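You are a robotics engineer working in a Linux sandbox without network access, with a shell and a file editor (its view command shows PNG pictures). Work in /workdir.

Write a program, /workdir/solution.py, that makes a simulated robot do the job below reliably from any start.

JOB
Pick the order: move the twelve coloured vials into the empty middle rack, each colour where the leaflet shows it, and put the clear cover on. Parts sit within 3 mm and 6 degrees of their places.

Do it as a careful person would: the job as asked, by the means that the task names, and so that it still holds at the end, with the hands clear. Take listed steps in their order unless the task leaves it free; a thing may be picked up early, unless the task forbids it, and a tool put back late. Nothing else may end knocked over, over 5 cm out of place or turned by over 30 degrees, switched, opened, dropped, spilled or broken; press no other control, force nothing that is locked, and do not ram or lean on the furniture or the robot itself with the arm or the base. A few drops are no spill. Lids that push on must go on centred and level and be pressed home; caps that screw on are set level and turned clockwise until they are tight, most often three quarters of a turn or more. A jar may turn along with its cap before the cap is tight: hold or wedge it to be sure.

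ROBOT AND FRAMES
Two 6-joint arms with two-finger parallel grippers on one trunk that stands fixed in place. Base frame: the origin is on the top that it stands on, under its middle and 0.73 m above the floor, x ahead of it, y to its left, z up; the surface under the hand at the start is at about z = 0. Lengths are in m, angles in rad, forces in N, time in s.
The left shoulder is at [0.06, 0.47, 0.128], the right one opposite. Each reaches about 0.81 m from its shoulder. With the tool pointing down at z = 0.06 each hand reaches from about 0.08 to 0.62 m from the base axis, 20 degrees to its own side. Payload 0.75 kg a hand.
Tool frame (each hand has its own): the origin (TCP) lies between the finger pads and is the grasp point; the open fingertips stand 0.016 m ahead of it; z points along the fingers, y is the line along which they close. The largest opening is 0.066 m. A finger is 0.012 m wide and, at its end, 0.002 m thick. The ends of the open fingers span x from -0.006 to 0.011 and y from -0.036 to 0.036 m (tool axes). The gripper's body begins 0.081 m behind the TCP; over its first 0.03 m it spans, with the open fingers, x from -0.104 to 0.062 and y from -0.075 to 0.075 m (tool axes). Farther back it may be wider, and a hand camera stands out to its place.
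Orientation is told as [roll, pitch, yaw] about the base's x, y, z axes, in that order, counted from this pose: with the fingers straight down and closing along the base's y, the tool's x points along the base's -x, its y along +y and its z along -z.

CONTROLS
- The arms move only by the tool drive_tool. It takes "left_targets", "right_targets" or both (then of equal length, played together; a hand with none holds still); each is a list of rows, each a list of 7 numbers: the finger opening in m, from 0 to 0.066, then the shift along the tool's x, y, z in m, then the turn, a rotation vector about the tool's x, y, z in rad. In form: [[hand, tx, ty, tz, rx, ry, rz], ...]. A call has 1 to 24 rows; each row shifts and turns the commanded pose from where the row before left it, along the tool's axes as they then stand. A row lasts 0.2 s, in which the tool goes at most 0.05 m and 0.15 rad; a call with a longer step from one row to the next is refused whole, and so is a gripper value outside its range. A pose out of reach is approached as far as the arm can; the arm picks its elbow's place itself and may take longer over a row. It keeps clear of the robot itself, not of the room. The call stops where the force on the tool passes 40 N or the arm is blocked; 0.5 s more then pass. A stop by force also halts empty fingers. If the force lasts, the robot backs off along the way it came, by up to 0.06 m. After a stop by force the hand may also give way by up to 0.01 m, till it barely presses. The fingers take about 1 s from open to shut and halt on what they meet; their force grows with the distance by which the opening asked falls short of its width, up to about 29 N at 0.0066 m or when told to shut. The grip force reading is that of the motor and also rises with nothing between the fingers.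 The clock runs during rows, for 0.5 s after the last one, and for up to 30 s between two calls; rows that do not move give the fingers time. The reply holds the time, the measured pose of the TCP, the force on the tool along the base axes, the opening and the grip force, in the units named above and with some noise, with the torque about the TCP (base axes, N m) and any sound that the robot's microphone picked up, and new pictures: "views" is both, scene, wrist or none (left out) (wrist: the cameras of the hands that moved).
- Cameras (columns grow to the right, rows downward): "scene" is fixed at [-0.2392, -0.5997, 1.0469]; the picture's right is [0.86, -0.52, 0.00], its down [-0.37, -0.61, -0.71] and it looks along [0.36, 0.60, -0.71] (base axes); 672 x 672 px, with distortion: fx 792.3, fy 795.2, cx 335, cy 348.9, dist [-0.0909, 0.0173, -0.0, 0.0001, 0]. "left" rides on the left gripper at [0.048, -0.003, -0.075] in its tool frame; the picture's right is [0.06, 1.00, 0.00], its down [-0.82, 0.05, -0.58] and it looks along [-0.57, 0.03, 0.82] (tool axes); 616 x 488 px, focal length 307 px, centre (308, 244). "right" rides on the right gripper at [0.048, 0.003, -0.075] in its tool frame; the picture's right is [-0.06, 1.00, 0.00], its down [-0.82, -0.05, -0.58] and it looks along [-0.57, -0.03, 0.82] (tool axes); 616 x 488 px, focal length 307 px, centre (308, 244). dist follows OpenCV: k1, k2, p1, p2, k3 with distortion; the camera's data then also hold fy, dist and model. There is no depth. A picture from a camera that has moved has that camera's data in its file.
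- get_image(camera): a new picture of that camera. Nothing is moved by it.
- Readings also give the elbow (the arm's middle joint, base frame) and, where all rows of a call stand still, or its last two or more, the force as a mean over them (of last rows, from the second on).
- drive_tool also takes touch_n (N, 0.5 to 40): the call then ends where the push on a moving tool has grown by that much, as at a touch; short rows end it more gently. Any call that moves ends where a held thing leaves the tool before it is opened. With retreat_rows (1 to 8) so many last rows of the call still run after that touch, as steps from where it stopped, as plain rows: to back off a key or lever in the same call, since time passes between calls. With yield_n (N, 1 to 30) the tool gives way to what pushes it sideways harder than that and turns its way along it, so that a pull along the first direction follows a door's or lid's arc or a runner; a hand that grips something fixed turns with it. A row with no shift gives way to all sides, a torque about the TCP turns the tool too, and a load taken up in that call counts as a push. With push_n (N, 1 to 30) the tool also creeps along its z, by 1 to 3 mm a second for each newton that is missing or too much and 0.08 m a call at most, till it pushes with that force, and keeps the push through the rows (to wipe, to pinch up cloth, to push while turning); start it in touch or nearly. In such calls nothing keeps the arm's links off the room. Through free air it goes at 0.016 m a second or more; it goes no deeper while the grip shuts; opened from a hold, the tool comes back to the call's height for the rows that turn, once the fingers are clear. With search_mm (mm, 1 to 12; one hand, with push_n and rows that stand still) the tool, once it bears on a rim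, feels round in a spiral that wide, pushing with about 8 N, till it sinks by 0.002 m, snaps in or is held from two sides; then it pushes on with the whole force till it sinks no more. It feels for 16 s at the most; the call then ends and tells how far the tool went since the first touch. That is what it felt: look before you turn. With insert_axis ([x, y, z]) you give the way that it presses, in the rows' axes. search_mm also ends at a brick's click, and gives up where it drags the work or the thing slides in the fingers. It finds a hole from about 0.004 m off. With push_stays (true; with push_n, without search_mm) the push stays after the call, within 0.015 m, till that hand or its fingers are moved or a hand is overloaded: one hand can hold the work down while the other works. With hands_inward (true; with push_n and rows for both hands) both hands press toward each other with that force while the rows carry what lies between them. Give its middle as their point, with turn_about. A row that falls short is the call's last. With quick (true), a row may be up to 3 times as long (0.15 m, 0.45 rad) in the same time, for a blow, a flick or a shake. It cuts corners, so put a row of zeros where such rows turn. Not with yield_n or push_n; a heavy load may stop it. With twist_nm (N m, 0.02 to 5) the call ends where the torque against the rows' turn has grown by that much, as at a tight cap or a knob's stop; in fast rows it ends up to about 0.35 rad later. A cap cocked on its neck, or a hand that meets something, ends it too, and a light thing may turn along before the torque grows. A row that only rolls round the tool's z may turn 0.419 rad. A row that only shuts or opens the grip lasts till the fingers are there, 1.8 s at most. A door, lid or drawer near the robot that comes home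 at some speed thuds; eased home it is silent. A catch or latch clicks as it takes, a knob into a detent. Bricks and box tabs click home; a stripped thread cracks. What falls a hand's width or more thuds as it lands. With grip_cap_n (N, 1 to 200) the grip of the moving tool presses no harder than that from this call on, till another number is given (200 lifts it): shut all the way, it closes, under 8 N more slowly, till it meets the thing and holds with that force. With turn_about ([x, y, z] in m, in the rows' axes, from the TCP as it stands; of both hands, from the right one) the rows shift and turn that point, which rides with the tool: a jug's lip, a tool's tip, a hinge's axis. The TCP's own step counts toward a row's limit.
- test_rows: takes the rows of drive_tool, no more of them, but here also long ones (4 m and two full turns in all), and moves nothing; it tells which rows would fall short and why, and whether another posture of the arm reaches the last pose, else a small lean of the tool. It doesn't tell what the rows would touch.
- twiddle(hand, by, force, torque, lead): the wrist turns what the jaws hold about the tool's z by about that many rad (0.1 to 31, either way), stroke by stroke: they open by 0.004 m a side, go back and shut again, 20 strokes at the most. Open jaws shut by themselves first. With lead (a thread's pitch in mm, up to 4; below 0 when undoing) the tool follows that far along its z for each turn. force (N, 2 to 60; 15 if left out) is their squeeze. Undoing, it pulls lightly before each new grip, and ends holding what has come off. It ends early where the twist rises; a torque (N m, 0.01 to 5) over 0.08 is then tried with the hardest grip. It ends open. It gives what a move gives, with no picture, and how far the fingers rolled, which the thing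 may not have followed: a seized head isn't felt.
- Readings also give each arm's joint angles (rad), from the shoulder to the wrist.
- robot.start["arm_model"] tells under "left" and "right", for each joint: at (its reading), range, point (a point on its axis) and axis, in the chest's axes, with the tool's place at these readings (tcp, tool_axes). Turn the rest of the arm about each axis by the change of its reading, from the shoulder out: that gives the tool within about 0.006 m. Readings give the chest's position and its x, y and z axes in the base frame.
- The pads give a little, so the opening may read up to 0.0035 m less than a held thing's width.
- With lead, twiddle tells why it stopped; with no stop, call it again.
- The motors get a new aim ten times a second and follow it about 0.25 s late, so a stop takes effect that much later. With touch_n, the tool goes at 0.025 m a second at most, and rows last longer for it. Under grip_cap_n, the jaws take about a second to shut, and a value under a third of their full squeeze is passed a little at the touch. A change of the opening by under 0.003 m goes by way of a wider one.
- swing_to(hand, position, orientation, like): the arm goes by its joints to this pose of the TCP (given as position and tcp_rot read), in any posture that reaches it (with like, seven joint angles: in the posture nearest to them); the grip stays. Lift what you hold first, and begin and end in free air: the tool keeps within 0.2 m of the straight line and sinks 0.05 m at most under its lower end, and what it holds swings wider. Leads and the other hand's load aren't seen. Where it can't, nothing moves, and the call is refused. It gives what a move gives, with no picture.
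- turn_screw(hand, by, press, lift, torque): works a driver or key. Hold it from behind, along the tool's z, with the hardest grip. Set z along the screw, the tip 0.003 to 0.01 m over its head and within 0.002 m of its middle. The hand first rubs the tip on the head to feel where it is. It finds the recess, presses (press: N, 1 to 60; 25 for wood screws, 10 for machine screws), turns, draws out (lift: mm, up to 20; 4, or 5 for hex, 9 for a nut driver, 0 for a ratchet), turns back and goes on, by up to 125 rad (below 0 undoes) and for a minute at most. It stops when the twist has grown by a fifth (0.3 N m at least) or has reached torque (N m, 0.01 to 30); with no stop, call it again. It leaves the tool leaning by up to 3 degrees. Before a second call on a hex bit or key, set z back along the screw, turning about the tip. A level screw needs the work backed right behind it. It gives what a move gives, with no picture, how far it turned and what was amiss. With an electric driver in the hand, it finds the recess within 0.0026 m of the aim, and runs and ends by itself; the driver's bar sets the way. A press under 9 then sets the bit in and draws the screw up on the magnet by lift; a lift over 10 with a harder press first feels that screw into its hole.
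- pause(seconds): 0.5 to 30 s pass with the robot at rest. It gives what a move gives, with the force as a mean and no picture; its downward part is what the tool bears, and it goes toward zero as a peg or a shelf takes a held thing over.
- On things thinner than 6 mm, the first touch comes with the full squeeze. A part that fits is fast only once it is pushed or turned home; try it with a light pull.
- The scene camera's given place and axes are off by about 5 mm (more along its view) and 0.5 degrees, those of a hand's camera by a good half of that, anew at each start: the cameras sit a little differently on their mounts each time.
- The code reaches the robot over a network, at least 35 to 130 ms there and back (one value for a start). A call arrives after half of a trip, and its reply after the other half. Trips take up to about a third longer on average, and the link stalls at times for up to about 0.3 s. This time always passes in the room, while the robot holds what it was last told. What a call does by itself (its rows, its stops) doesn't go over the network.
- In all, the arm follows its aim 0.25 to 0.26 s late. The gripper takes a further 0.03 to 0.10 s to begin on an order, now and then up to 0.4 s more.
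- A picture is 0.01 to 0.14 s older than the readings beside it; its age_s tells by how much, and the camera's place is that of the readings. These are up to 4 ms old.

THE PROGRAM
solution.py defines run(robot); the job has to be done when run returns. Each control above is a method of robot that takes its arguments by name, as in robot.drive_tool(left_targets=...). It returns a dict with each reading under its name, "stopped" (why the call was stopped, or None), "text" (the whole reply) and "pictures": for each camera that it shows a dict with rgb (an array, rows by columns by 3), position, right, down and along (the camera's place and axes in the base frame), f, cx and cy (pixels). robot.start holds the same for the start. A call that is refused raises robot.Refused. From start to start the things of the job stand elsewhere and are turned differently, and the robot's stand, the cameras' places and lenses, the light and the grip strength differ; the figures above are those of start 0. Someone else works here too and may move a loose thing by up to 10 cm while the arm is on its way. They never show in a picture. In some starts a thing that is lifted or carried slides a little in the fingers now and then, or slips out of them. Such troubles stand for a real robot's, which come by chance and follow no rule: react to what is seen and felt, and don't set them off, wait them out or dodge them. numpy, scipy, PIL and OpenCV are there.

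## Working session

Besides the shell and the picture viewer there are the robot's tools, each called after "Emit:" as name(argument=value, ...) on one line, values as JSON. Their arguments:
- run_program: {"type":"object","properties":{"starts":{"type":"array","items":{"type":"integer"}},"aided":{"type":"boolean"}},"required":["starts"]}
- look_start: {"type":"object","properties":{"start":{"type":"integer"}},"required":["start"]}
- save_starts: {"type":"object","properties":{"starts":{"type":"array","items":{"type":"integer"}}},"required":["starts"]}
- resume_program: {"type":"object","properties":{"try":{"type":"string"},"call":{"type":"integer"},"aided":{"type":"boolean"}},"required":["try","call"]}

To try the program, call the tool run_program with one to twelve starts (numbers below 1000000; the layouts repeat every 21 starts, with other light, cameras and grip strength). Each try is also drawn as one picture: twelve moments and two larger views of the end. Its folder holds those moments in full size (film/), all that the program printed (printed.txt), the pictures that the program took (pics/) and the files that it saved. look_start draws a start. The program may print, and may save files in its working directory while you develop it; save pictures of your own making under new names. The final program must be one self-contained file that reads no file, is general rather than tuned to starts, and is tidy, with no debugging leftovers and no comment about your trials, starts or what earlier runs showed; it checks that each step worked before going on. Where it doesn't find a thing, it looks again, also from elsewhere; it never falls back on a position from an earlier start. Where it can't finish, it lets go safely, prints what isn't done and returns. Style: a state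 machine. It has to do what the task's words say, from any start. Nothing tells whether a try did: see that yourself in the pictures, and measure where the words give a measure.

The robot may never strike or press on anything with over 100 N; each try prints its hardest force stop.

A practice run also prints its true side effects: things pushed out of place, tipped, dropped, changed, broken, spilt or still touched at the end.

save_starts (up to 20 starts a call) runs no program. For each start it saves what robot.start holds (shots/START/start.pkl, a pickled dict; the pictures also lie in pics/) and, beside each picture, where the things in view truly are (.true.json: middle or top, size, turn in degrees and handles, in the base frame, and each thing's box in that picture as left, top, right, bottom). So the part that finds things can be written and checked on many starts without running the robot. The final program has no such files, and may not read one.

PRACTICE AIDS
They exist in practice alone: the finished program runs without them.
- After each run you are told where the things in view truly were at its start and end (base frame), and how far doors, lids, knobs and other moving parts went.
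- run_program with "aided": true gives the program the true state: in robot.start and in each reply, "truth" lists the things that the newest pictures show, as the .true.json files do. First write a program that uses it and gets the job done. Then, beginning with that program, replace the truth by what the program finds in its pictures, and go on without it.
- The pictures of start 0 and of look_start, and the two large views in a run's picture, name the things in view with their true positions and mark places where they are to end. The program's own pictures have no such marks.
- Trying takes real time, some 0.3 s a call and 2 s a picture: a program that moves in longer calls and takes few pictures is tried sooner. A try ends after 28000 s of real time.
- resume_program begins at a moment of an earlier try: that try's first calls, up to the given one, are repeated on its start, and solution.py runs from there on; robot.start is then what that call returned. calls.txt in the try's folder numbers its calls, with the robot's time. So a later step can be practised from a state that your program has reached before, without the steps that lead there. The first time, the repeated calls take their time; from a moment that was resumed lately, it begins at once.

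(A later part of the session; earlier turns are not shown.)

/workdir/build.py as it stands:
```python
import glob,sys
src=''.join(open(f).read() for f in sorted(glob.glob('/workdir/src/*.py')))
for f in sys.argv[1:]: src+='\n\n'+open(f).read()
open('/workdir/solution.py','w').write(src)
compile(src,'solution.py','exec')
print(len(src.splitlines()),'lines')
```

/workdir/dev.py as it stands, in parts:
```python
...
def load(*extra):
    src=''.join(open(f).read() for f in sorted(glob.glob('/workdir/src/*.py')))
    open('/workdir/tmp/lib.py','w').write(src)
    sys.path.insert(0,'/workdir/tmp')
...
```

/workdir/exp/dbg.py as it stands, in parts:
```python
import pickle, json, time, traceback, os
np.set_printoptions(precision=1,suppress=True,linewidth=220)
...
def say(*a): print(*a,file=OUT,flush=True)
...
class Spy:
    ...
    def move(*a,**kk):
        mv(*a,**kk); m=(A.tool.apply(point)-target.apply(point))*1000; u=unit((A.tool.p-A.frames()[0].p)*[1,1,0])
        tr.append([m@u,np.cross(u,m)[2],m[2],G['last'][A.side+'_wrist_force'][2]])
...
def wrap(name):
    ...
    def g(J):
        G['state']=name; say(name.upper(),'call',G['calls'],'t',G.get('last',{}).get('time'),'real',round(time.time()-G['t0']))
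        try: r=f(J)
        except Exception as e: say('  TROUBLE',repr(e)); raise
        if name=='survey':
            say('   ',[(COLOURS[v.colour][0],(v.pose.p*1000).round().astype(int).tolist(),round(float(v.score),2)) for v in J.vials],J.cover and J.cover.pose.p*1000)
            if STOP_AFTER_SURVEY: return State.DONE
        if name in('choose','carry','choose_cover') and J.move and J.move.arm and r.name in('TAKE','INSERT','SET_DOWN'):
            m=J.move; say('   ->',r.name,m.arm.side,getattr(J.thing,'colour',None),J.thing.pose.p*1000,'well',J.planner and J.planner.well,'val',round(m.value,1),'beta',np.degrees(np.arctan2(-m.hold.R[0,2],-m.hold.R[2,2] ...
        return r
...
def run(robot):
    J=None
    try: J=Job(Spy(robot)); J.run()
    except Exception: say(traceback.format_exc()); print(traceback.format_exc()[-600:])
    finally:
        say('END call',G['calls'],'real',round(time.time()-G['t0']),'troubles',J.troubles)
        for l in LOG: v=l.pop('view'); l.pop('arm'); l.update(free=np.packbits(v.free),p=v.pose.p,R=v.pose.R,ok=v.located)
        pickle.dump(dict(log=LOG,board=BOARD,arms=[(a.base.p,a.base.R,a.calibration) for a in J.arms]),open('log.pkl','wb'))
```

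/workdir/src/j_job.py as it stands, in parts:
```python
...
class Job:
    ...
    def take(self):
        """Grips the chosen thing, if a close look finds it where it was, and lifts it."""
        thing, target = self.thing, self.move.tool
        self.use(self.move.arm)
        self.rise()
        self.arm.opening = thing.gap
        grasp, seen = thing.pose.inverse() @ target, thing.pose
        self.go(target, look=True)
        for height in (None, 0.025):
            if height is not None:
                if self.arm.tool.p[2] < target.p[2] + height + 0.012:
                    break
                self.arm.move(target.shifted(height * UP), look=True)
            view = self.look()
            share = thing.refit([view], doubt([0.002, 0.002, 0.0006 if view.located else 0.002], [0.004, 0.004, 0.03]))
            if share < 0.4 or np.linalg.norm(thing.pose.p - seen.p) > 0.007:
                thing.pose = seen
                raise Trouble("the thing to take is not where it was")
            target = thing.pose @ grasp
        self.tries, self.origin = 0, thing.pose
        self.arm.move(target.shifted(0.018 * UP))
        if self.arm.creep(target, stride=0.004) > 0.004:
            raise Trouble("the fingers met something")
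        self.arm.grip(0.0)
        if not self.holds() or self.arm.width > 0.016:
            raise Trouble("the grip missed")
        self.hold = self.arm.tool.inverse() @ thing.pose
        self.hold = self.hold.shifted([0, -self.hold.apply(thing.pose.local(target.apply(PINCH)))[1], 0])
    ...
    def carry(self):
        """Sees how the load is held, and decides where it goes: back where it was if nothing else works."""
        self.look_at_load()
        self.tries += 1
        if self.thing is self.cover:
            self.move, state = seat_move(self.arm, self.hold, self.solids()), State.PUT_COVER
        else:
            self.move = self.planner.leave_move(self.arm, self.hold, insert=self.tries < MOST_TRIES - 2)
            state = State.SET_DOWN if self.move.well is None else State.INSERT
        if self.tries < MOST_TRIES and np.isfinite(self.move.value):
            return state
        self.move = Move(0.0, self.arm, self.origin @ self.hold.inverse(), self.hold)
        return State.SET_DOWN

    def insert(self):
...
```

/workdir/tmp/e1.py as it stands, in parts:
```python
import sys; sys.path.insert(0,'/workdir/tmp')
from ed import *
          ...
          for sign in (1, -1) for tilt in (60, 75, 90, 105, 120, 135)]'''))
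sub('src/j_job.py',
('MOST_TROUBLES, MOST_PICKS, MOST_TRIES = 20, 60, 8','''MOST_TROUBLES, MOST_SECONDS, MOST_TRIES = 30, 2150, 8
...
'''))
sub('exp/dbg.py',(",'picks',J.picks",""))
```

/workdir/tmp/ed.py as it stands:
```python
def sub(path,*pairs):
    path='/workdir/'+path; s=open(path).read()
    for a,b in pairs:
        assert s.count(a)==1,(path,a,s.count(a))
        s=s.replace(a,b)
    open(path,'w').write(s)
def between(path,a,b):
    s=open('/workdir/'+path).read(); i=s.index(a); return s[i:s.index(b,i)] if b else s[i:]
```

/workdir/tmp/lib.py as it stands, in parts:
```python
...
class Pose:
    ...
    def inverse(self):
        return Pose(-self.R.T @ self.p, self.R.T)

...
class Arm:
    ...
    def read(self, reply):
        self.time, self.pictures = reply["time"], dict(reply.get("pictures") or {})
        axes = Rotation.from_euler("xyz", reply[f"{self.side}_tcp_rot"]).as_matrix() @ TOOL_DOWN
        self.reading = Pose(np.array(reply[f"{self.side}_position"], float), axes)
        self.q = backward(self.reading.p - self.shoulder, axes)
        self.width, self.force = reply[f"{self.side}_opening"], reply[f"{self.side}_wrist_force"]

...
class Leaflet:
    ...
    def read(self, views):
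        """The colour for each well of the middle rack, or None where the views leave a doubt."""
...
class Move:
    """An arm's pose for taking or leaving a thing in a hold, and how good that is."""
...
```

```bash
cd /workdir && sed -n 67,88p runs/016_start105/out.txt | cut -c1-210; echo; sed -n 529,578p runs/016_start115/out.txt | sed -E 's/\| left_wrist_force.*left_elbow//; s/\| right_position.*//' | cut -c1-330
```

```text
   -> TAKE left 2 [-176.8  256.2    6.3] well 4 val -12.2 beta 105.0 hold [-25.7   0.   21.3] tool [-147.   251.2   20.5] q [-1.   0.1  2.3 -0.   1.1  2.3]
TAKE call 145 t 206.4 real 300
   pic 43 left loc False [0. 0. 0. 0. 0. 0.] 
   fit pic 43 0.73 step [  1.2  -0.3   0.4   0.    0.5 -12.5] tilt 91.4 err(tool) [ 0.1 -0.2 -1.2] true tilt 89
   pic 44 left loc False [0. 0. 0. 0. 0. 0.] (0.73, 11)
   fit pic 44 0.81 step [ 0.6 -0.   0.7  0.   0.5  0.6] tilt 91.3 err(tool) [ 0.6 -0.4 -2. ] true tilt 89
   creep r [0.4 0.8 0.3 1.2 0.3] t [ 0.   0.6  0.3 -0.  -0.3] z [13.  9.  6.  1.  0.] F [4. 3. 3. 3. 6.]
CARRY call 157 t 232.3 real 332
   pic 45 left loc False [0. 0. 0. 0. 0. 0.] 
   held pic 45 0.73 step [ 0.3 -0.4  0.4  0.4  7.1  4.8] tilt 91.1 err(tool) [ 1.4  0.4 -2.2] true tilt 89 
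   -> SET_DOWN left 2 [-175.2  257.1   83.3] well 4 val 0.0 beta 105.0 hold [-24.8   0.4  19.8] tool [-146.5  251.1   20.7] q [-1.   0.1  2.3  0.   1.1  2.3]
SET_DOWN call 157 t 232.3 real 332
   pic 46 left loc False [0. 0. 0. 0. 0. 0.] 
   held pic 46 0.73 step [ 0.1 -0.   0.1 -0.2 -3.1  2.1] tilt 91.5 err(tool) [ 1.8  0.2 -3.3] true tilt 89 
   pic 47 left loc False [0. 0. 0. 0. 0. 0.] (0.9, 10)
   held pic 47 0.73 step [ 0.1  0.   0.  -0.4 -6.7 -0.7] tilt 91.8 err(tool) [ 1.8 -0.1 -2.3] true tilt 89 
   creep r [ 0.3  0.2  0.   0.6 -0.6 -1.8 -0.1] t [-0.6 -0.1  0.6  0.8  0.7 -0.8 -0.6] z [19. 18. 15. 11.  8.  5.  3.] F [ 3.  4.  3.  3.  4.  3. 15.]
   creep r [ 4.8  1.2 -0.3] t [-1.4 -1.4 -0.2] z [-7. -3.  0.] F [-4. -6. -5.]
   pic 48 left loc False [0. 0. 0. 0. 0. 0.] 
   fit pic 48 0.73 step [-0.6  0.5  0.1  0.   0.2  3.3] tilt 91.3 err(tool) [ 0.4  0.2 -2.2] true tilt 89
CHOOSE call 171 t 246.5 real 352
   -> TAKE left 2 [-176.1  256.1    7.5] well 4 val -11.3 beta 105.0 hold [-25.7   0.   21.3] tool [-146.3  250.9   21.7] q [-1.   0.1  2.3 -0.   1.1  2.3]

   -> TAKE left 2 [-186.4  244.7    8.6] well 4 val -11.0 beta 52.0 hold [ 3.3  0.  13.5] tool [-197.1  241.3   16.8] q [-2.   0.2  2.4  0.5  1.2  0.8]
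TAKE call 691 t 1243.0 real 3049
   fit pic 174 0.85 step [ -2.3   0.2   0.2   0.   -0.2 -13.1] tilt 90.5 err(tool) [ 0.9 -0.6 -3.1] true tilt 89
   TEXT time: 1255.1 | left_position: [0.0942, 0.3362, 0.0696] | left_tcp_rot: [-0.363, 0.647, 3.052] : [0.0589, 0.4671, 0.434] | left hand out of reach, approached as far as the arm can: row 3 (row 3: the arm would meet the robot's body; short by 0.01 m and 0.0 rad) 
  TROUBLE OutOfReach('the left arm falls short')
RECOVER call 693 t 1255.1 real 3071
CHOOSE call 693 t 1255.1 real 3071
   -> TAKE left 2 [-188.7  245.     8.8] well 4 val -11.5 beta 105.0 hold [-25.7   0.   21.3] tool [-158.3  244.3   22.5] q [-0.9  0.1  2.3 -0.1  1.1  2.1]
TAKE call 693 t 1255.1 real 3077
   pic 175 left loc False [0. 0. 0. 0. 0. 0.] 
   fit pic 175 0.79 step [ 2.7  0.1  1.6 -0.1  1.   7.9] tilt 90.5 err(tool) [ 0.3 -0.8 -4.7] true tilt 89
   pic 176 left loc False [0. 0. 0. 0. 0. 0.] 
   fit pic 176 0.85 step [ 1.3 -0.1 -0.1 -0.1  0.7 -2.7] tilt 90.4 err(tool) [ 1.4 -0.6 -5. ] true tilt 89
   creep r [ 1.2 -0.3 -0. ] t [-0.3 -0.   0.5] z [12.  6.  0.] F [3. 3. 4.]
CARRY call 702 t 1278.3 real 3123
   pic 177 left loc False [0. 0. 0. 0. 0. 0.] 
   held pic 177 0.8 step [ 0.2 -0.4 -0.   0.3 -2.9  3.4] tilt 90.8 err(tool) [ 1.6 -0.7 -5. ] true tilt 89 
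   -> SET_DOWN left 2 [-184.6  245.1   83.2] well 4 val 0.0 beta 105.0 hold [-24.    0.4  20.8] tool [-157.7  244.6   22.3] q [-0.9  0.1  2.4 -0.1  1.1  2.1]
SET_DOWN call 702 t 1278.3 real 3123
   pic 178 left loc False [0. 0. 0. 0. 0. 0.] 
   held pic 178 0.83 step [ 0.2 -0.1 -0.1 -0.   3.   4.5] tilt 86.5 err(tool) [ 1.7 -0.9 -4.6] true tilt 85 
   pic 179 left loc False [0. 0. 0. 0. 0. 0.] 
   held pic 179 0.79 step [-0.  -0.   0.   0.7 -7.5  0.7] tilt 90.6 err(tool) [ 2.3 -0.6 -5.4] true tilt 88 
   creep r [ 2.7 -1.2 -1.1 -1. ] t [-1.8 -2.6 -2.6 -2.6] z [15. 10.  3.  3.] F [ 2.  3.  6. 28.]
   creep r [ 1.4 -1.2 -0. ] t [-0.4 -1.  -0.6] z [-6. -2.  0.] F [-5. -5. -6.]
   pic 180 left loc False [0. 0. 0. 0. 0. 0.] 
   fit pic 180 0.4 step [-0.4 -0.5  0.1 -0.  -0.  42. ] tilt 90.4 err(tool) [ 0.2 -0.3 -4.8] true tilt 89
CHOOSE call 713 t 1293.8 real 3154
   -> TAKE left 2 [-187.8  244.1   10.4] well 4 val -9.5 beta -52.0 hold [ 3.3  0.  13.5] tool [-193.1  240.    22.6] q [-1.9  0.2  2.4  0.5  1.2 -2.3]
TAKE call 713 t 1293.8 real 3161
   fit pic 181 0.69 step [ -5.3  -0.6  -0.3  -0.    0.2 -17.6] tilt 90.4 err(tool) [ 0.4  0.2 -5.8] true tilt 89
   TEXT time: 1317.8 | left_position: [0.095, 0.3346, 0.0615] | left_tcp_rot: [0.346, -0.635, -0.056] : [0.0559, 0.461, 0.4342] | left hand out of reach, approached as far as the arm can: row 4 (row 4: the arm would meet the robot's body; short by 0.008 m and 0.0 rad) 
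  TROUBLE OutOfReach('the left arm falls short')
RECOVER call 717 t 1317.8 real 3199
CHOOSE call 717 t 1317.8 real 3199
   -> TAKE left 2 [-193.1  243.5   10. ] well 4 val -11.5 beta 105.0 hold [-25.7   0.   21.3] tool [-162.7  243.7   23.7] q [-0.9  0.1  2.4 -0.1  1.1  2.1]
TAKE call 717 t 1317.8 real 3206
   pic 182 left loc False [0. 0. 0. 0. 0. 0.] 
   fit pic 182 0.44 step [ 4.6  0.8 -1.  -0.   0.3  9.9] tilt 90.4 err(tool) [-0.  -0.1 -3.3] true tilt 89
   pic 183 left loc False [0. 0. 0. 0. 0. 0.] 
   fit pic 183 0.65 step [ 3.8  0.3  4.3 -0.2  1.8 -4.5] tilt 90.3 err(tool) [ 2.5 -1.  -8.3] true tilt 89
  TROUBLE Trouble('the thing to take is not where it was')
RECOVER call 722 t 1344.3 real 3249
SURVEY call 723 t 1347.0 real 3253
   votes red 0.58 6
   votes red 0.64 8
   votes yellow 0.63 6
   votes green 0.69 6
    [('r', [27, 45, 52], 1.95), ('r', [27, -45, 52], 1.56), ('r', [-81, 281, 49], 1.49), ('y', [27, 15, 52], 1.91), ('y', [99, -30, 50], 1.74), ('y', [-33, 245, 52], 1.64), ('g', [27, -15, 52], 1.67), ('g', [60, 155, 52], 1.9), ('g', [-192, 245, 6], 1.81), ('b', [-87, 155, 52], 1.87), ('b', [129, -223, 49], 1.71), ('b', [60, 245
CHOOSE call 747 t 1423.4 real 3406
```

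```bash
cd /workdir && cat > tmp/moved.py <<'E'
import sys,pickle,numpy as np
np.set_printoptions(precision=1,suppress=True)
for run in sys.argv[1:]:
    D=pickle.load(open(f'/workdir/runs/{run}/log.pkl','rb')); last={}; print('==',run)
    for n,l in enumerate(D['log']):
        for t in l['truth']:
            if 'vial' in t['name']: continue
            p=(np.array(t['centre'])-D['board'])*1000; k=t['name']
            if k in last and np.linalg.norm(p-last[k][0])>1.5 and l['tag'] not in('put_cover','carry'): print('  ',k,last[k][1:],last[k][0],'->',(n,l['tag']),p)
            last[k]=(p,n,l['tag'])
E
python3 tmp/moved.py 016_start105 016_start107 016_start109 016_start111 016_start114 016_start115 016_start120; sed -n 581,592p runs/016_start105/out.txt | cut -c1-200; sed -n 3,4p runs/016_start105/out.txt | cut -c1-600
```

```text
== 016_start105
   twelve well dispatch rack (147, 'insert') [ 1. -1. 21.] -> (148, 'insert') [-1. -0. 21.]
   clear rack cover (195, 'check_rack') [ -90. -173.   38.] -> (196, 'take') [ -94. -181.   38.]
== 016_start107
== 016_start109
   twelve well store rack (30, 'carry') [-60. 200.  21.] -> (82, 'take') [  60. -200.   21.]
== 016_start111
== 016_start114
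== 016_start115
== 016_start120
   -> TAKE left None [ -90.  -173.1    7.7] well 11 val -0.7 beta 10.0 hold [11.7  0.  59.8] tool [ -88.8 -173.6   68.6] q [-1.4  1.   0.7  0.2  1.4 -0.8]
TAKE call 873 t 1492.2 real 3396
   fit pic 196 0.18 step [ 0.7  2.   0.1  0.2 -0.2  7.7] tilt 0.2 err(tool) [ 0.5 10.9  1. ] true tilt 0
  TROUBLE Trouble('the thing to take is not where it was')
RECOVER call 875 t 1503.2 real 3407
SURVEY call 876 t 1505.1 real 3410
    [('r', [27, -45, 52], 1.66), ('r', [27, 45, 52], 1.62), ('r', [-1, -15, 52], 1.55), ('y', [27, 15, 52], 1.89), ('y', [0, -45, 53], 1.81), ('y', [-27, 46, 52], 1.67), ('g', [0, 45, 52], 1.91), ('g'
CHOOSE_COVER call 899 t 1576.4 real 3514
   -> TAKE right None [ -94.1 -182.5    8.1] well 11 val -0.9 beta 20.0 hold [19.9  0.  57.6] tool [ -93.4 -182.9   69. ] q [ 1.1  0.5  1.6  0.3  1.1 -1.7]
TAKE call 899 t 1576.4 real 3514
   fit pic 219 0.73 step [-0.4 -0.1 -0.  -0.2  1.2 -0.5] tilt 0.1 err(tool) [-0.   0.8  0.5] true tilt 0
   creep r [ 3.8  1.7 -0.   0.5  0.3] t [ 0.4  0.3  0.4 -1.1 -0.7] z [14. 10.  6.  3. -0.] F [3. 2. 3. 4. 3.]
    [('r', [73, -277, 49], 1.66), ('r', [143, 201, 41], 1.62), ('r', [-110, 324, 41], 1.55), ('y', [33, 185, 52], 1.89), ('y', [-33, 245, 52], 1.81), ('y', [96, -71, 49], 1.67), ('g', [-177, 256, 6], 1.91), ('g', [19, -90, 49], 1.7), ('g', [177, 139, 7], 1.69), ('b', [-87, 155, 52], 1.68), ('b', [60, 245, 52], 1.68), ('b', [85, -122, 49], 1.67)] [ -90.  -173.1    7.7]
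CHOOSE call 24 t 59.8 real 113
```

```bash
cd /workdir && python3 - <<'E'
import sys; sys.path.insert(0,'/workdir/tmp')
from ed import *
sub('src/j_job.py',('''        grasp, seen = thing.pose.inverse() @ target, thing.pose
''','''        seen = thing.pose = target @ self.move.hold
'''),('''            target = thing.pose @ grasp
''','''            target = thing.pose @ self.move.hold.inverse()
'''),
('''        self.move = Move(0.0, self.arm, self.origin @ self.hold.inverse(), self.hold)
''','''        self.move = Move(0.0, self.arm, self.origin @ self.hold.inverse(), self.hold)
        self.arm.failures.append(self.move.tool)
'''))
sub('exp/dbg.py',("""        G['state']=name; say(""","""        for l in LOG:
            if 'view' in l: v=l.pop('view'); l.pop('arm'); l.update(free=np.packbits(v.free),p=v.pose.p,R=v.pose.R,ok=v.located)
        G['state']=name; say("""),
("for l in LOG: v=l.pop('view'); l.pop('arm');","for l in [l for l in LOG if 'view' in l]: v=l.pop('view'); l.pop('arm');"),
("'troubles',J.troubles","'troubles',J.troubles,'rss',resource.getrusage(0).ru_maxrss//1024,'cpu',round(time.process_time())"),
("import pickle,","import resource, pickle,"))
E
python3 build.py exp/dbg.py; cat > tmp/sumrun.py <<'E'
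import sys,re,glob,numpy as np
np.set_printoptions(precision=1,suppress=True,linewidth=200)
for f in sorted(glob.glob(f'/workdir/runs/{sys.argv[1]}*/out.txt')):
    L=open(f).read().splitlines(); E=[]; n=lambda k:sum(l.startswith(k) for l in L)
    print('==',f.split('/')[3],'takes',n('TAKE'),'ins',n('INSERT'),'set',n('SET_DOWN'),'put',n('PUT_COVER'),'surv',n('SURVEY'),'noloc',sum('loc False' in l for l in L),L[-1][:80])
    state=''; fmax=0
    for i,l in enumerate(L):
        if l[:1].isupper(): state=l.split()[0]; first=True
        if 'TROUBLE' in l or ('SET_DOWN' in l and 'val 0.0' in l): print('  ',i+1,state,l.strip()[:130])
        m=re.match(r'\s+(held|fit) pic (\d+) ([\d.]+) step \[([^]]*)\] tilt ([\d.]+) (?:err\(tool\) \[([^]]*)\] true tilt (\d+))?',l+' ')
        if m:
            st=np.array(m.group(4).split(),float); e=np.array((m.group(6) or '0 0 0').split(),float)
            if (m.group(1)=='held' and (np.linalg.norm(st[:3])>3 or np.abs(st[3:]).max()>80)) or np.abs(e).max()>3.2 or float(m.group(3))<0.42: print('  ',i+1,state,re.sub(' +',' ',l)[:150])
        m=re.match(r'\s+creep r \[([^]]*)\] t \[([^]]*)\] z \[([^]]*)\] F \[([^]]*)\]',l)
        if m:
            r,t,z,F=(np.array(g.split(),float) for g in m.groups())
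            if state=='INSERT' and first and (z[-1]>2 or F.max()>9): print('  ',i+1,'insert: z',z[-4:],'F',F[-4:],'Fmax',F.max(),'at z',z[F.argmax()],'r,t',r[F.argmax()],t[F.argmax()])
            if state=='TAKE' and first and (z[-1]>2 or F.max()>9): print('  ',i+1,'take: z',z[-4:],'F',F[-4:])
            if np.abs(F).max()>25: print('  ',i+1,state,'force',np.abs(F).max())
            first=False
E
python3 tmp/sumrun.py 016 | grep -v "val 0.0\|beta 105" | awk '/^==/{s=$2} s!="016_start115" || /^==/' | cut -c1-190
```

```text
1930 lines
== 016_start105 takes 32 ins 12 set 18 put 1 surv 2 noloc 94 END call 942 real 3690 troubles 1
   80 SET_DOWN  held pic 46 0.73 step [ 0.1 -0. 0.1 -0.2 -3.1 2.1] tilt 91.5 err(tool) [ 1.8 0.2 -3.3] true tilt 89 
   122 SET_DOWN  held pic 58 0.71 step [ 0.2 -0.1 0.1 0.2 4.4 2.3] tilt 90.3 err(tool) [ 1.7 -0.5 -3.3] true tilt 87 
   124 SET_DOWN  held pic 59 0.79 step [ 0.1 0. -0. -0.1 -0.7 0.9] tilt 91.1 err(tool) [ 2.3 -0.2 -3.3] true tilt 88 
   262 take: z [5. 2. 1. 0.] F [ 3.  3.  3. 10.]
   355 SET_DOWN  held pic 125 0.7 step [ 0.2 0.2 -0.4 -0. -5.5 -0.5] tilt 91.4 err(tool) [ 2.1 -0.3 -3.3] true tilt 89 
   365 take: z [11.  6.  2.  0.] F [ 3.  2.  2. 16.]
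   367 CARRY  held pic 129 0.77 step [ 1. 1. -3.5 -1.7 -51.2 -16. ] tilt 94.5 err(tool) [-0.7 0.4 1.3] true tilt 89 [0.62, 0.77]
   382 CARRY  held pic 135 0.73 step [ 1. -0.3 -4.3 4. -91.8 -7.4] tilt 94.9 err(tool) [-1.3 -0.3 3.6] true tilt 89 [0.58, 0.73]
   385 SET_DOWN  held pic 136 0.8 step [ 0.2 -0. -0.1 -1.3 1.8 0. ] tilt 0.4 err(tool) [-1.9 0.1 3.5] true tilt 7 
   387 SET_DOWN  held pic 137 0.82 step [ 0.2 -0. -0. 1. 2.9 0. ] tilt 0.4 err(tool) [-0.5 0.8 3.6] true tilt 7 
   583 TAKE  fit pic 196 0.18 step [ 0.7 2. 0.1 0.2 -0.2 7.7] tilt 0.2 err(tool) [ 0.5 10.9 1. ] true tilt 0
   584 TAKE TROUBLE Trouble('the thing to take is not where it was')
== 016_start107 takes 14 ins 12 set 1 put 1 surv 1 noloc 3 END call 542 real 2318 troubles 0
== 016_start108 takes 8 ins 8 set 0 put 0 surv 1 noloc 0    fit pic 61 0.55 step [ 0.1 -0.   0.2  0.4  0.5  0. ] tilt 0.0 err(tool) [-0.1
== 016_start109 takes 19 ins 12 set 6 put 1 surv 1 noloc 29 END call 612 real 2547 troubles 0
   11 take: z [9. 6. 2. 0.] F [ 2.  3.  4. 13.]
   14 CARRY  held pic 24 0.7 step [ 0.8 -1.8 2.2 -7.6 0.5 -1.2] tilt 92.1 err(tool) [ 2.1 0. -4. ] true tilt 89 [0.59, 0.7]
   18 SET_DOWN  held pic 25 0.73 step [ 0.1 -0.1 0.1 -4.9 0.3 -1.9] tilt 91.4 err(tool) [ 2.2 -0.6 -4. ] true tilt 88 
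   20 SET_DOWN  held pic 26 0.63 step [ 0.1 -0. -0.1 1.8 -0.2 -2.2] tilt 90.9 err(tool) [ 2.2 0.3 -3.8] true tilt 88 
   39 SET_DOWN  held pic 31 0.76 step [-0.1 0.2 -0.1 -2.2 -8.2 1.1] tilt 88.7 err(tool) [-0.2 -0.7 -3.7] true tilt 87 
   41 SET_DOWN  held pic 32 0.8 step [ 0.2 -0.1 -0.1 -0.3 -1.1 9.2] tilt 90.0 err(tool) [ 0.3 -1.4 -4.4] true tilt 88 [0.6, 0.6, 0.8]
   53 take: z [9. 5. 1. 1.] F [ 2.  3.  7. 10.]
   62 SET_DOWN  held pic 38 0.84 step [-0.3 -0.3 -0.1 -0.6 -2.5 -0. ] tilt 0.1 err(tool) [-3.3 0.4 1.4] true tilt 1 
   66 SET_DOWN  fit pic 39 0.92 step [-1.8 -1.8 -0. 0. -0.2 0. ] tilt 0.0 err(tool) [-2.8 1.5 3.8] true tilt 0
   134 take: z [9. 5. 1. 0.] F [ 3.  3.  3. 12.]
   292 SET_DOWN  fit pic 113 0.82 step [ 1.5 0.6 -0.3 0.1 0.2 0. ] tilt 0.0 err(tool) [-1.8 -0.6 3.4] true tilt 0
== 016_start111 takes 13 ins 12 set 0 put 1 surv 1 noloc 1 END call 515 real 2134 troubles 0
   223 CARRY  held pic 87 0.56 step [-0.5 -0.1 -0.1 0.6 16.4 4.7] tilt 0.6 err(tool) [-3.5 0.6 -0.2] true tilt 0 [0.56, 0.61, 0.59, 0.34, 0.69, 0.28, 0.21, 0.22, 0
== 016_start112 takes 13 ins 12 set 1 put 0 surv 1 noloc 3 CHECK_RACK call 472 t 758.8 real 1614
== 016_start114 takes 13 ins 12 set 0 put 1 surv 1 noloc 2 END call 493 real 2170 troubles 0
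== 016_start115 takes 41 ins 12 set 25 put 1 surv 2 noloc 146 END call 1108 real 4643 troubles 3
== 016_start116 takes 9 ins 9 set 0 put 0 surv 1 noloc 1 INSERT call 334 t 468.1 real 825
== 016_start117 takes 7 ins 7 set 0 put 0 surv 1 noloc 0    fit pic 57 0.55 step [-0.  -0.1  0.2  0.8  0.3 -0. ] tilt 0.1 err(tool) [ 0.6
== 016_start120 takes 15 ins 12 set 2 put 1 surv 1 noloc 5 END call 551 real 2371 troubles 0
== 016_start121 takes 13 ins 12 set 1 put 0 surv 1 noloc 3    fit pic 89 0.73 step [-0.2  0.3 -0.4 -0.4 -3.3  0. ] tilt 0.2 err(tool) [ 0.1
   11 take: z [11.  8.  3.  2.] F [ 4.  4.  3. 10.]
```

Emit:
run_program(starts=[210,220,221,227,228,229], aided=true)

```text
start 210: the program ran to its end; ended at 1091 s after 705 calls; force stops 0; side effects: none; picture: runs/017_start210/film.png
truly, at the start (base frame, m): red capped vial middle [0.433, 0.291, 0.024], turned -55.0 degrees; black capped vial middle [0.35, 0.335, 0.035], turned -76.0 degrees; green capped vial middle [0.449, 0.23, 0.006], turned 87.0 degrees; yellow capped vial middle [0.323, 0.275, 0.035], turned -68.0 degrees; yellow capped vial middle [0.257, 0.335, 0.035], turned -139.0 degrees; green capped vial middle [0.131, 0.345, 0.006], turned -92.0 degrees; red capped vial middle [0.18, 0.414, 0.024], turned 42.0 degrees; black capped vial middle [0.203, 0.245, 0.035], turned -88.0 degrees; black capped vial middle [0.375, -0.032, 0.032], turned -75.0 degrees; red capped vial middle [0.363, -0.187, 0.032], turned 175.0 degrees; green capped vial middle [0.309, 0.0, 0.032], turned 124.0 degrees; yellow capped vial middle [0.386, 0.019, 0.032], turned 111.0 degrees; clear rack cover middle [0.2, -0.083, 0.038], turned -29.0 degrees; yellow towel middle [0.245, -0.376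, 0.027], its own corners [[0.169, -0.306, 0.007], [0.253, -0.398, 0.003], [0.308, -0.494, 0.003], [0.19, -0.336, 0.027]], 21% lying open; white capped vial middle [0.257, 0.305, 0.035], turned -99.0 degrees; white capped vial middle [0.23, 0.335, 0.035], turned -101.0 degrees
truly, at the end (base frame, m): red capped vial middle [0.318, 0.135, 0.035], turned -71.0 degrees; black capped vial middle [0.29, 0.105, 0.035], turned -28.0 degrees; green capped vial middle [0.263, 0.105, 0.035], turned 3.0 degrees; yellow capped vial middle [0.318, 0.105, 0.035], turned -23.0 degrees; yellow capped vial middle [0.264, 0.135, 0.035], turned -96.0 degrees; green capped vial middle [0.291, 0.135, 0.035], turned -168.0 degrees; red capped vial middle [0.29, 0.075, 0.035], turned -83.0 degrees; black capped vial middle [0.264, 0.075, 0.035], turned -87.0 degrees; black capped vial middle [0.263, 0.045, 0.035], turned -123.0 degrees; red capped vial middle [0.318, 0.044, 0.035], turned 158.0 degrees; green capped vial middle [0.317, 0.075, 0.035], turned 95.0 degrees; yellow capped vial middle [0.291, 0.045, 0.035], turned 111.0 degrees; clear rack cover middle [0.292, 0.091, 0.053], turned -90.0 degrees; yellow towel middle [0.245, -0.376, 0.027], its own corners [[0.169, -0.306, 0.007], [0.253, -0.398, 0.003], [0.308, -0.494, 0.003], [0.19, -0.336, 0.027]], 21% lying open; white capped vial middle [0.23, 0.334, 0.035], turned -101.0 degrees; white capped vial middle [0.323, 0.336, 0.035], turned -152.0 degrees
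TAKE: the left arm falls short
SET_DOWN: the thing is not where it was put
TAKE: the thing to take is not where it was
The order is picked and covered.

start 220: the program ran to its end; ended at 700 s after 525 calls; force stops 0; side effects: none; picture: runs/017_start220/film.png
truly, at the start (base frame, m): red capped vial middle [0.377, 0.305, 0.035], turned -118.0 degrees; black capped vial middle [0.35, 0.335, 0.035], turned -76.0 degrees; green capped vial middle [0.35, 0.245, 0.035], turned -134.0 degrees; yellow capped vial middle [0.323, 0.275, 0.035], turned -68.0 degrees; yellow capped vial middle [0.257, 0.335, 0.035], turned -139.0 degrees; green capped vial middle [0.131, 0.334, 0.006], turned 83.0 degrees; red capped vial middle [0.209, 0.371, 0.032], turned 179.0 degrees; black capped vial middle [0.203, 0.245, 0.035], turned -88.0 degrees; black capped vial middle [0.419, -0.133, 0.032], turned 154.0 degrees; red capped vial middle [0.263, -0.126, 0.032], turned 137.0 degrees; green capped vial middle [0.275, -0.015, 0.032], turned 30.0 degrees; yellow capped vial middle [0.389, 0.06, 0.032], turned 39.0 degrees; clear rack cover middle [0.163, -0.163, 0.036], turned -92.0 degrees; white capped vial middle [0.377, 0.335, 0.035], turned -123.0 degrees; white capped vial middle [0.323, 0.335, 0.035], turned -152.0 degrees; white capped vial middle [0.35, 0.305, 0.035], turned -58.0 degrees
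truly, at the end (base frame, m): red capped vial middle [0.317, 0.135, 0.035], turned -123.0 degrees; black capped vial middle [0.29, 0.105, 0.035], turned -1.0 degrees; green capped vial middle [0.29, 0.135, 0.035], turned -91.0 degrees; yellow capped vial middle [0.317, 0.105, 0.035], turned -24.0 degrees; yellow capped vial middle [0.263, 0.135, 0.035], turned -96.0 degrees; green capped vial middle [0.263, 0.105, 0.035], turned -69.0 degrees; red capped vial middle [0.29, 0.075, 0.035], turned -77.0 degrees; black capped vial middle [0.263, 0.075, 0.035], turned -102.0 degrees; black capped vial middle [0.262, 0.045, 0.035], turned -173.0 degrees; red capped vial middle [0.317, 0.044, 0.035], turned 153.0 degrees; green capped vial middle [0.317, 0.075, 0.035], turned 0.0 degrees; yellow capped vial middle [0.29, 0.045, 0.035], turned 83.0 degrees; clear rack cover middle [0.29, 0.091, 0.053], turned -90.0 degrees; yellow towel middle [0.245, -0.376, 0.027], its own corners [[0.169, -0.306, 0.007], [0.253, -0.398, 0.003], [0.308, -0.494, 0.003], [0.19, -0.336, 0.027]], 21% lying open; white capped vial middle [0.23, 0.335, 0.035], turned -101.0 degrees; white capped vial middle [0.322, 0.334, 0.035], turned -151.0 degrees
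The order is picked and covered.

start 221: the program ran to its end; ended at 657 s after 524 calls; force stops 0; side effects: none; picture: runs/017_start221/film.png
truly, at the start (base frame, m): red capped vial middle [0.485, 0.208, 0.024], turned 174.0 degrees; black capped vial middle [0.4, 0.235, 0.035], turned -76.0 degrees; green capped vial middle [0.4, 0.145, 0.035], turned -134.0 degrees; yellow capped vial middle [0.373, 0.175, 0.035], turned -68.0 degrees; yellow capped vial middle [0.307, 0.235, 0.035], turned -139.0 degrees; green capped vial middle [0.192, 0.247, 0.011], turned 84.0 degrees; red capped vial middle [0.187, 0.263, 0.024], turned 107.0 degrees; black capped vial middle [0.185, 0.146, 0.024], turned -141.0 degrees; black capped vial middle [0.463, -0.289, 0.032], turned 87.0 degrees; red capped vial middle [0.322, -0.176, 0.032], turned -46.0 degrees; green capped vial middle [0.366, -0.307, 0.032], turned -73.0 degrees; yellow capped vial middle [0.332, -0.311, 0.032], turned 11.0 degrees; clear rack cover middle [0.235, -0.223, 0.038], turned -85.0 degrees; white capped vial middle [0.373, 0.205, 0.035], turned -121.0 degrees; white capped vial middle [0.373, 0.235, 0.035], turned -152.0 degrees; white capped vial middle [0.307, 0.205, 0.035], turned -99.0 degrees
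truly, at the end (base frame, m): red capped vial middle [0.367, 0.035, 0.035], turned 176.0 degrees; black capped vial middle [0.34, 0.005, 0.035], turned -33.0 degrees; green capped vial middle [0.34, 0.035, 0.035], turned -102.0 degrees; yellow capped vial middle [0.367, 0.005, 0.035], turned -99.0 degrees; yellow capped vial middle [0.313, 0.035, 0.035], turned -98.0 degrees; green capped vial middle [0.313, 0.005, 0.035], turned 143.0 degrees; red capped vial middle [0.34, -0.025, 0.035], turned 124.0 degrees; black capped vial middle [0.312, -0.025, 0.035], turned -109.0 degrees; black capped vial middle [0.313, -0.055, 0.035], turned 77.0 degrees; red capped vial middle [0.366, -0.056, 0.035], turned -1.0 degrees; green capped vial middle [0.367, -0.025, 0.035], turned 4.0 degrees; yellow capped vial middle [0.34, -0.056, 0.035], turned -16.0 degrees; clear rack cover middle [0.34, -0.009, 0.053], turned -90.0 degrees; yellow towel middle [0.295, -0.475, 0.027], its own corners [[0.219, -0.405, 0.007], [0.303, -0.498, 0.003], [0.358, -0.594, 0.003], [0.24, -0.436, 0.027]], 21% lying open; white capped vial middle [0.4, -0.255, 0.035], turned -145.0 degrees; white capped vial middle [0.28, 0.235, 0.035], turned -101.0 degrees
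The order is picked and covered.

start 227: the program ran to its end; ended at 678 s after 498 calls; force stops 0; side effects: none; picture: runs/017_start227/film.png
truly, at the start (base frame, m): red capped vial middle [0.468, 0.271, 0.032], turned 24.0 degrees; black capped vial middle [0.4, 0.335, 0.035], turned -76.0 degrees; green capped vial middle [0.387, 0.19, 0.032], turned 66.0 degrees; yellow capped vial middle [0.373, 0.275, 0.035], turned -68.0 degrees; yellow capped vial middle [0.307, 0.335, 0.035], turned -139.0 degrees; green capped vial middle [0.244, 0.391, 0.032], turned -97.0 degrees; red capped vial middle [0.223, 0.295, 0.032], turned -3.0 degrees; black capped vial middle [0.196, 0.254, 0.024], turned 30.0 degrees; black capped vial middle [0.493, -0.04, 0.024], turned 4.0 degrees; red capped vial middle [0.443, -0.208, 0.032], turned 6.0 degrees; green capped vial middle [0.365, -0.244, 0.006], turned -173.0 degrees; yellow capped vial middle [0.41, -0.187, 0.032], turned -138.0 degrees; clear rack cover middle [0.26, -0.11, 0.038], turned 57.0 degrees; white capped vial middle [0.4, 0.305, 0.035], turned -58.0 degrees; white capped vial middle [0.427, 0.275, 0.035], turned -46.0 degrees; white capped vial middle [0.373, 0.245, 0.035], turned -81.0 degrees
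truly, at the end (base frame, m): red capped vial middle [0.366, 0.135, 0.035], turned 11.0 degrees; black capped vial middle [0.339, 0.104, 0.035], turned -10.0 degrees; green capped vial middle [0.34, 0.135, 0.035], turned 110.0 degrees; yellow capped vial middle [0.367, 0.105, 0.035], turned -23.0 degrees; yellow capped vial middle [0.312, 0.135, 0.035], turned -98.0 degrees; green capped vial middle [0.313, 0.105, 0.035], turned 159.0 degrees; red capped vial middle [0.34, 0.075, 0.035], turned -5.0 degrees; black capped vial middle [0.313, 0.074, 0.035], turned 90.0 degrees; black capped vial middle [0.313, 0.045, 0.035], turned 10.0 degrees; red capped vial middle [0.367, 0.045, 0.035], turned 96.0 degrees; green capped vial middle [0.367, 0.075, 0.035], turned 61.0 degrees; yellow capped vial middle [0.34, 0.045, 0.035], turned 175.0 degrees; clear rack cover middle [0.339, 0.091, 0.053], turned 90.0 degrees; yellow towel middle [0.295, -0.375, 0.026], its own corners [[0.219, -0.305, 0.007], [0.303, -0.398, 0.003], [0.358, -0.494, 0.003], [0.24, -0.336, 0.028]], 21% lying open; white capped vial middle [0.28, 0.335, 0.035], turned -101.0 degrees; white capped vial middle [0.253, 0.305, 0.035], turned -134.0 degrees
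The order is picked and covered.

start 228: the program ran to its end; ended at 666 s after 490 calls; force stops 0; side effects: none; picture: runs/017_start228/film.png
truly, at the start (base frame, m): red capped vial middle [0.405, 0.172, 0.032], turned -89.0 degrees; black capped vial middle [0.35, 0.285, 0.035], turned -76.0 degrees; green capped vial middle [0.343, 0.165, 0.032], turned -37.0 degrees; yellow capped vial middle [0.323, 0.225, 0.035], turned -68.0 degrees; yellow capped vial middle [0.257, 0.285, 0.035], turned -139.0 degrees; green capped vial middle [0.131, 0.239, 0.006], turned 90.0 degrees; red capped vial middle [0.175, 0.315, 0.032], turned -54.0 degrees; black capped vial middle [0.166, 0.18, 0.032], turned 99.0 degrees; black capped vial middle [0.415, -0.132, 0.032], turned 78.0 degrees; red capped vial middle [0.272, -0.068, 0.032], turned 139.0 degrees; green capped vial middle [0.275, -0.117, 0.032], turned 99.0 degrees; yellow capped vial middle [0.334, -0.244, 0.032], turned -114.0 degrees; clear rack cover middle [0.198, -0.213, 0.038], turned -153.0 degrees; white capped vial middle [0.377, 0.285, 0.035], turned -123.0 degrees; white capped vial middle [0.35, -0.115, 0.035], turned -94.0 degrees; white capped vial middle [0.377, -0.115, 0.035], turned -35.0 degrees
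truly, at the end (base frame, m): red capped vial middle [0.317, 0.085, 0.035], turned -118.0 degrees; black capped vial middle [0.29, 0.055, 0.035], turned -16.0 degrees; green capped vial middle [0.262, 0.055, 0.035], turned 55.0 degrees; yellow capped vial middle [0.317, 0.054, 0.035], turned -9.0 degrees; yellow capped vial middle [0.263, 0.085, 0.035], turned -100.0 degrees; green capped vial middle [0.29, 0.085, 0.035], turned -27.0 degrees; red capped vial middle [0.29, 0.025, 0.035], turned -13.0 degrees; black capped vial middle [0.263, 0.024, 0.035], turned 101.0 degrees; black capped vial middle [0.263, -0.005, 0.035], turned -167.0 degrees; red capped vial middle [0.317, -0.006, 0.035], turned 169.0 degrees; green capped vial middle [0.317, 0.024, 0.035], turned 110.0 degrees; yellow capped vial middle [0.29, -0.006, 0.035], turned -69.0 degrees; clear rack cover middle [0.289, 0.039, 0.053], turned -90.0 degrees; yellow towel middle [0.245, -0.426, 0.027], its own corners [[0.169, -0.356, 0.007], [0.253, -0.448, 0.003], [0.308, -0.544, 0.003], [0.19, -0.386, 0.027]], 21% lying open; white capped vial middle [0.23, 0.286, 0.035], turned -100.0 degrees; white capped vial middle [0.323, 0.286, 0.035], turned -153.0 degrees
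The order is picked and covered.

start 229: the program ran to its end; ended at 687 s after 523 calls; force stops 0; side effects: none; picture: runs/017_start229/film.png
truly, at the start (base frame, m): red capped vial middle [0.456, 0.366, 0.032], turned 98.0 degrees; black capped vial middle [0.4, 0.335, 0.035], turned -76.0 degrees; green capped vial middle [0.4, 0.245, 0.035], turned -134.0 degrees; yellow capped vial middle [0.373, 0.275, 0.035], turned -68.0 degrees; yellow capped vial middle [0.307, 0.335, 0.035], turned -139.0 degrees; green capped vial middle [0.28, 0.305, 0.035], turned -71.0 degrees; red capped vial middle [0.215, 0.383, 0.032], turned 122.0 degrees; black capped vial middle [0.253, 0.245, 0.035], turned -88.0 degrees; black capped vial middle [0.499, 0.045, 0.006], turned -83.0 degrees; red capped vial middle [0.34, 0.003, 0.032], turned -173.0 degrees; green capped vial middle [0.362, -0.025, 0.032], turned 98.0 degrees; yellow capped vial middle [0.487, -0.116, 0.024], turned -61.0 degrees; clear rack cover middle [0.251, -0.152, 0.038], turned 33.0 degrees; yellow towel middle [0.295, -0.376, 0.027], its own corners [[0.219, -0.306, 0.007], [0.303, -0.398, 0.003], [0.358, -0.494, 0.003], [0.24, -0.336, 0.027]], 21% lying open; white capped vial middle [0.373, 0.335, 0.035], turned -152.0 degrees; white capped vial middle [0.427, 0.335, 0.035], turned -123.0 degrees
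truly, at the end (base frame, m): red capped vial middle [0.367, 0.136, 0.035], turned 34.0 degrees; black capped vial middle [0.34, 0.106, 0.035], turned -40.0 degrees; green capped vial middle [0.34, 0.136, 0.035], turned -88.0 degrees; yellow capped vial middle [0.367, 0.106, 0.035], turned -23.0 degrees; yellow capped vial middle [0.313, 0.136, 0.035], turned -97.0 degrees; green capped vial middle [0.313, 0.106, 0.035], turned -33.0 degrees; red capped vial middle [0.34, 0.076, 0.035], turned 150.0 degrees; black capped vial middle [0.313, 0.076, 0.035], turned -90.0 degrees; black capped vial middle [0.313, 0.046, 0.035], turned -100.0 degrees; red capped vial middle [0.368, 0.045, 0.035], turned 171.0 degrees; green capped vial middle [0.367, 0.076, 0.035], turned 68.0 degrees; yellow capped vial middle [0.34, 0.045, 0.035], turned -57.0 degrees; clear rack cover middle [0.339, 0.091, 0.053], turned -90.0 degrees; yellow towel middle [0.295, -0.376, 0.027], its own corners [[0.219, -0.306, 0.007], [0.303, -0.398, 0.003], [0.358, -0.494, 0.003], [0.24, -0.336, 0.027]], 21% lying open; white capped vial middle [0.28, 0.334, 0.035], turned -100.0 degrees; white capped vial middle [0.254, 0.304, 0.035], turned -133.0 degrees
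The order is picked and covered.
```

```bash
cd /workdir; python3 tmp/sumrun.py 017 | cut -c1-190; python3 tmp/moved.py $(cd runs; ls -d 017*) | grep -v "twelve\|^=="
```

```text
== 017_start210 takes 22 ins 12 set 7 put 1 surv 3 noloc 14 END call 705 real 2031 troubles 3 rss 346 cpu 94
   78 SET_DOWN  held pic 46 0.69 step [-0.2 0. 0. -2.5 -4.4 1. ] tilt 89.8 err(tool) [ 0.9 -0.5 -3.3] true tilt 87 
   141 take: z [16.] F [2.]
   142 TAKE TROUBLE OutOfReach('the left arm falls short')
   152 CARRY  held pic 68 0.72 step [ -4.3 0. -4.3 -0.4 -166.4 0.2] tilt 24.4 err(tool) [ 6.3 -0.2 10.8] true tilt 1 [0.4, 0.47, 0.52, 0.3, 0.54, 0.72, 0.17, 0.4, 
   155 SET_DOWN  held pic 69 0.73 step [ 0.1 -0.4 0.6 12.2 3.1 0. ] tilt 2.5 err(tool) [ 6.3 -0.7 9.1] true tilt 22 
   157 SET_DOWN  held pic 70 0.8 step [0.1 0. 0.3 4.8 1.4 0. ] tilt 0.1 err(tool) [ 7.1 -0.9 8.6] true tilt 25 
   160 SET_DOWN  fit pic 71 0.0 step [-0. -0. 0. -0. 0. -0.] tilt 0.0 err(tool) [ 9.3 1.1 -14.8] true tilt 89
   161 SET_DOWN TROUBLE Trouble('the thing is not where it was put')
   193 CARRY  held pic 102 0.75 step [ -1.1 -1.5 -4.7 -127.9 35. -0.6] tilt 97.4 err(tool) [-1.4 0.4 3.5] true tilt 91 [0.6, 0.66, 0.75, 0.68, 0.6, 0.64, 0.36, 0.4
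   198 SET_DOWN  held pic 104 0.75 step [ 0. -0.1 -0. 5.4 0.3 0. ] tilt 0.5 err(tool) [-1.3 -0.4 3.4] true tilt 6 
   355 TAKE  fit pic 152 0.22 step [-1.5 -0.8 -0.4 -0.7 0.4 -0.4] tilt 0.2 err(tool) [-0.4 10.6 0.9] true tilt 0
   356 TAKE TROUBLE Trouble('the thing to take is not where it was')
== 017_start220 takes 15 ins 12 set 2 put 1 surv 1 noloc 2 END call 525 real 1269 troubles 0 rss 308 cpu 41
   149 take: z [10.  6.  2.  1.] F [ 4.  3.  8. 15.]
== 017_start221 takes 14 ins 12 set 1 put 1 surv 1 noloc 3 END call 524 real 1265 troubles 0 rss 307 cpu 33
== 017_start227 takes 14 ins 12 set 1 put 1 surv 1 noloc 7 END call 498 real 1220 troubles 0 rss 309 cpu 30
== 017_start228 takes 14 ins 12 set 1 put 1 surv 1 noloc 0 END call 490 real 1318 troubles 0 rss 306 cpu 34
== 017_start229 takes 15 ins 12 set 2 put 1 surv 1 noloc 4 END call 523 real 1372 troubles 0 rss 308 cpu 43
   clear rack cover (151, 'check_rack') [ -90. -173.   38.] -> (152, 'take') [ -97. -183.   38.]
   clear rack cover (152, 'take') [ -97. -183.   38.] -> (153, 'survey') [-101. -186.   38.]
```

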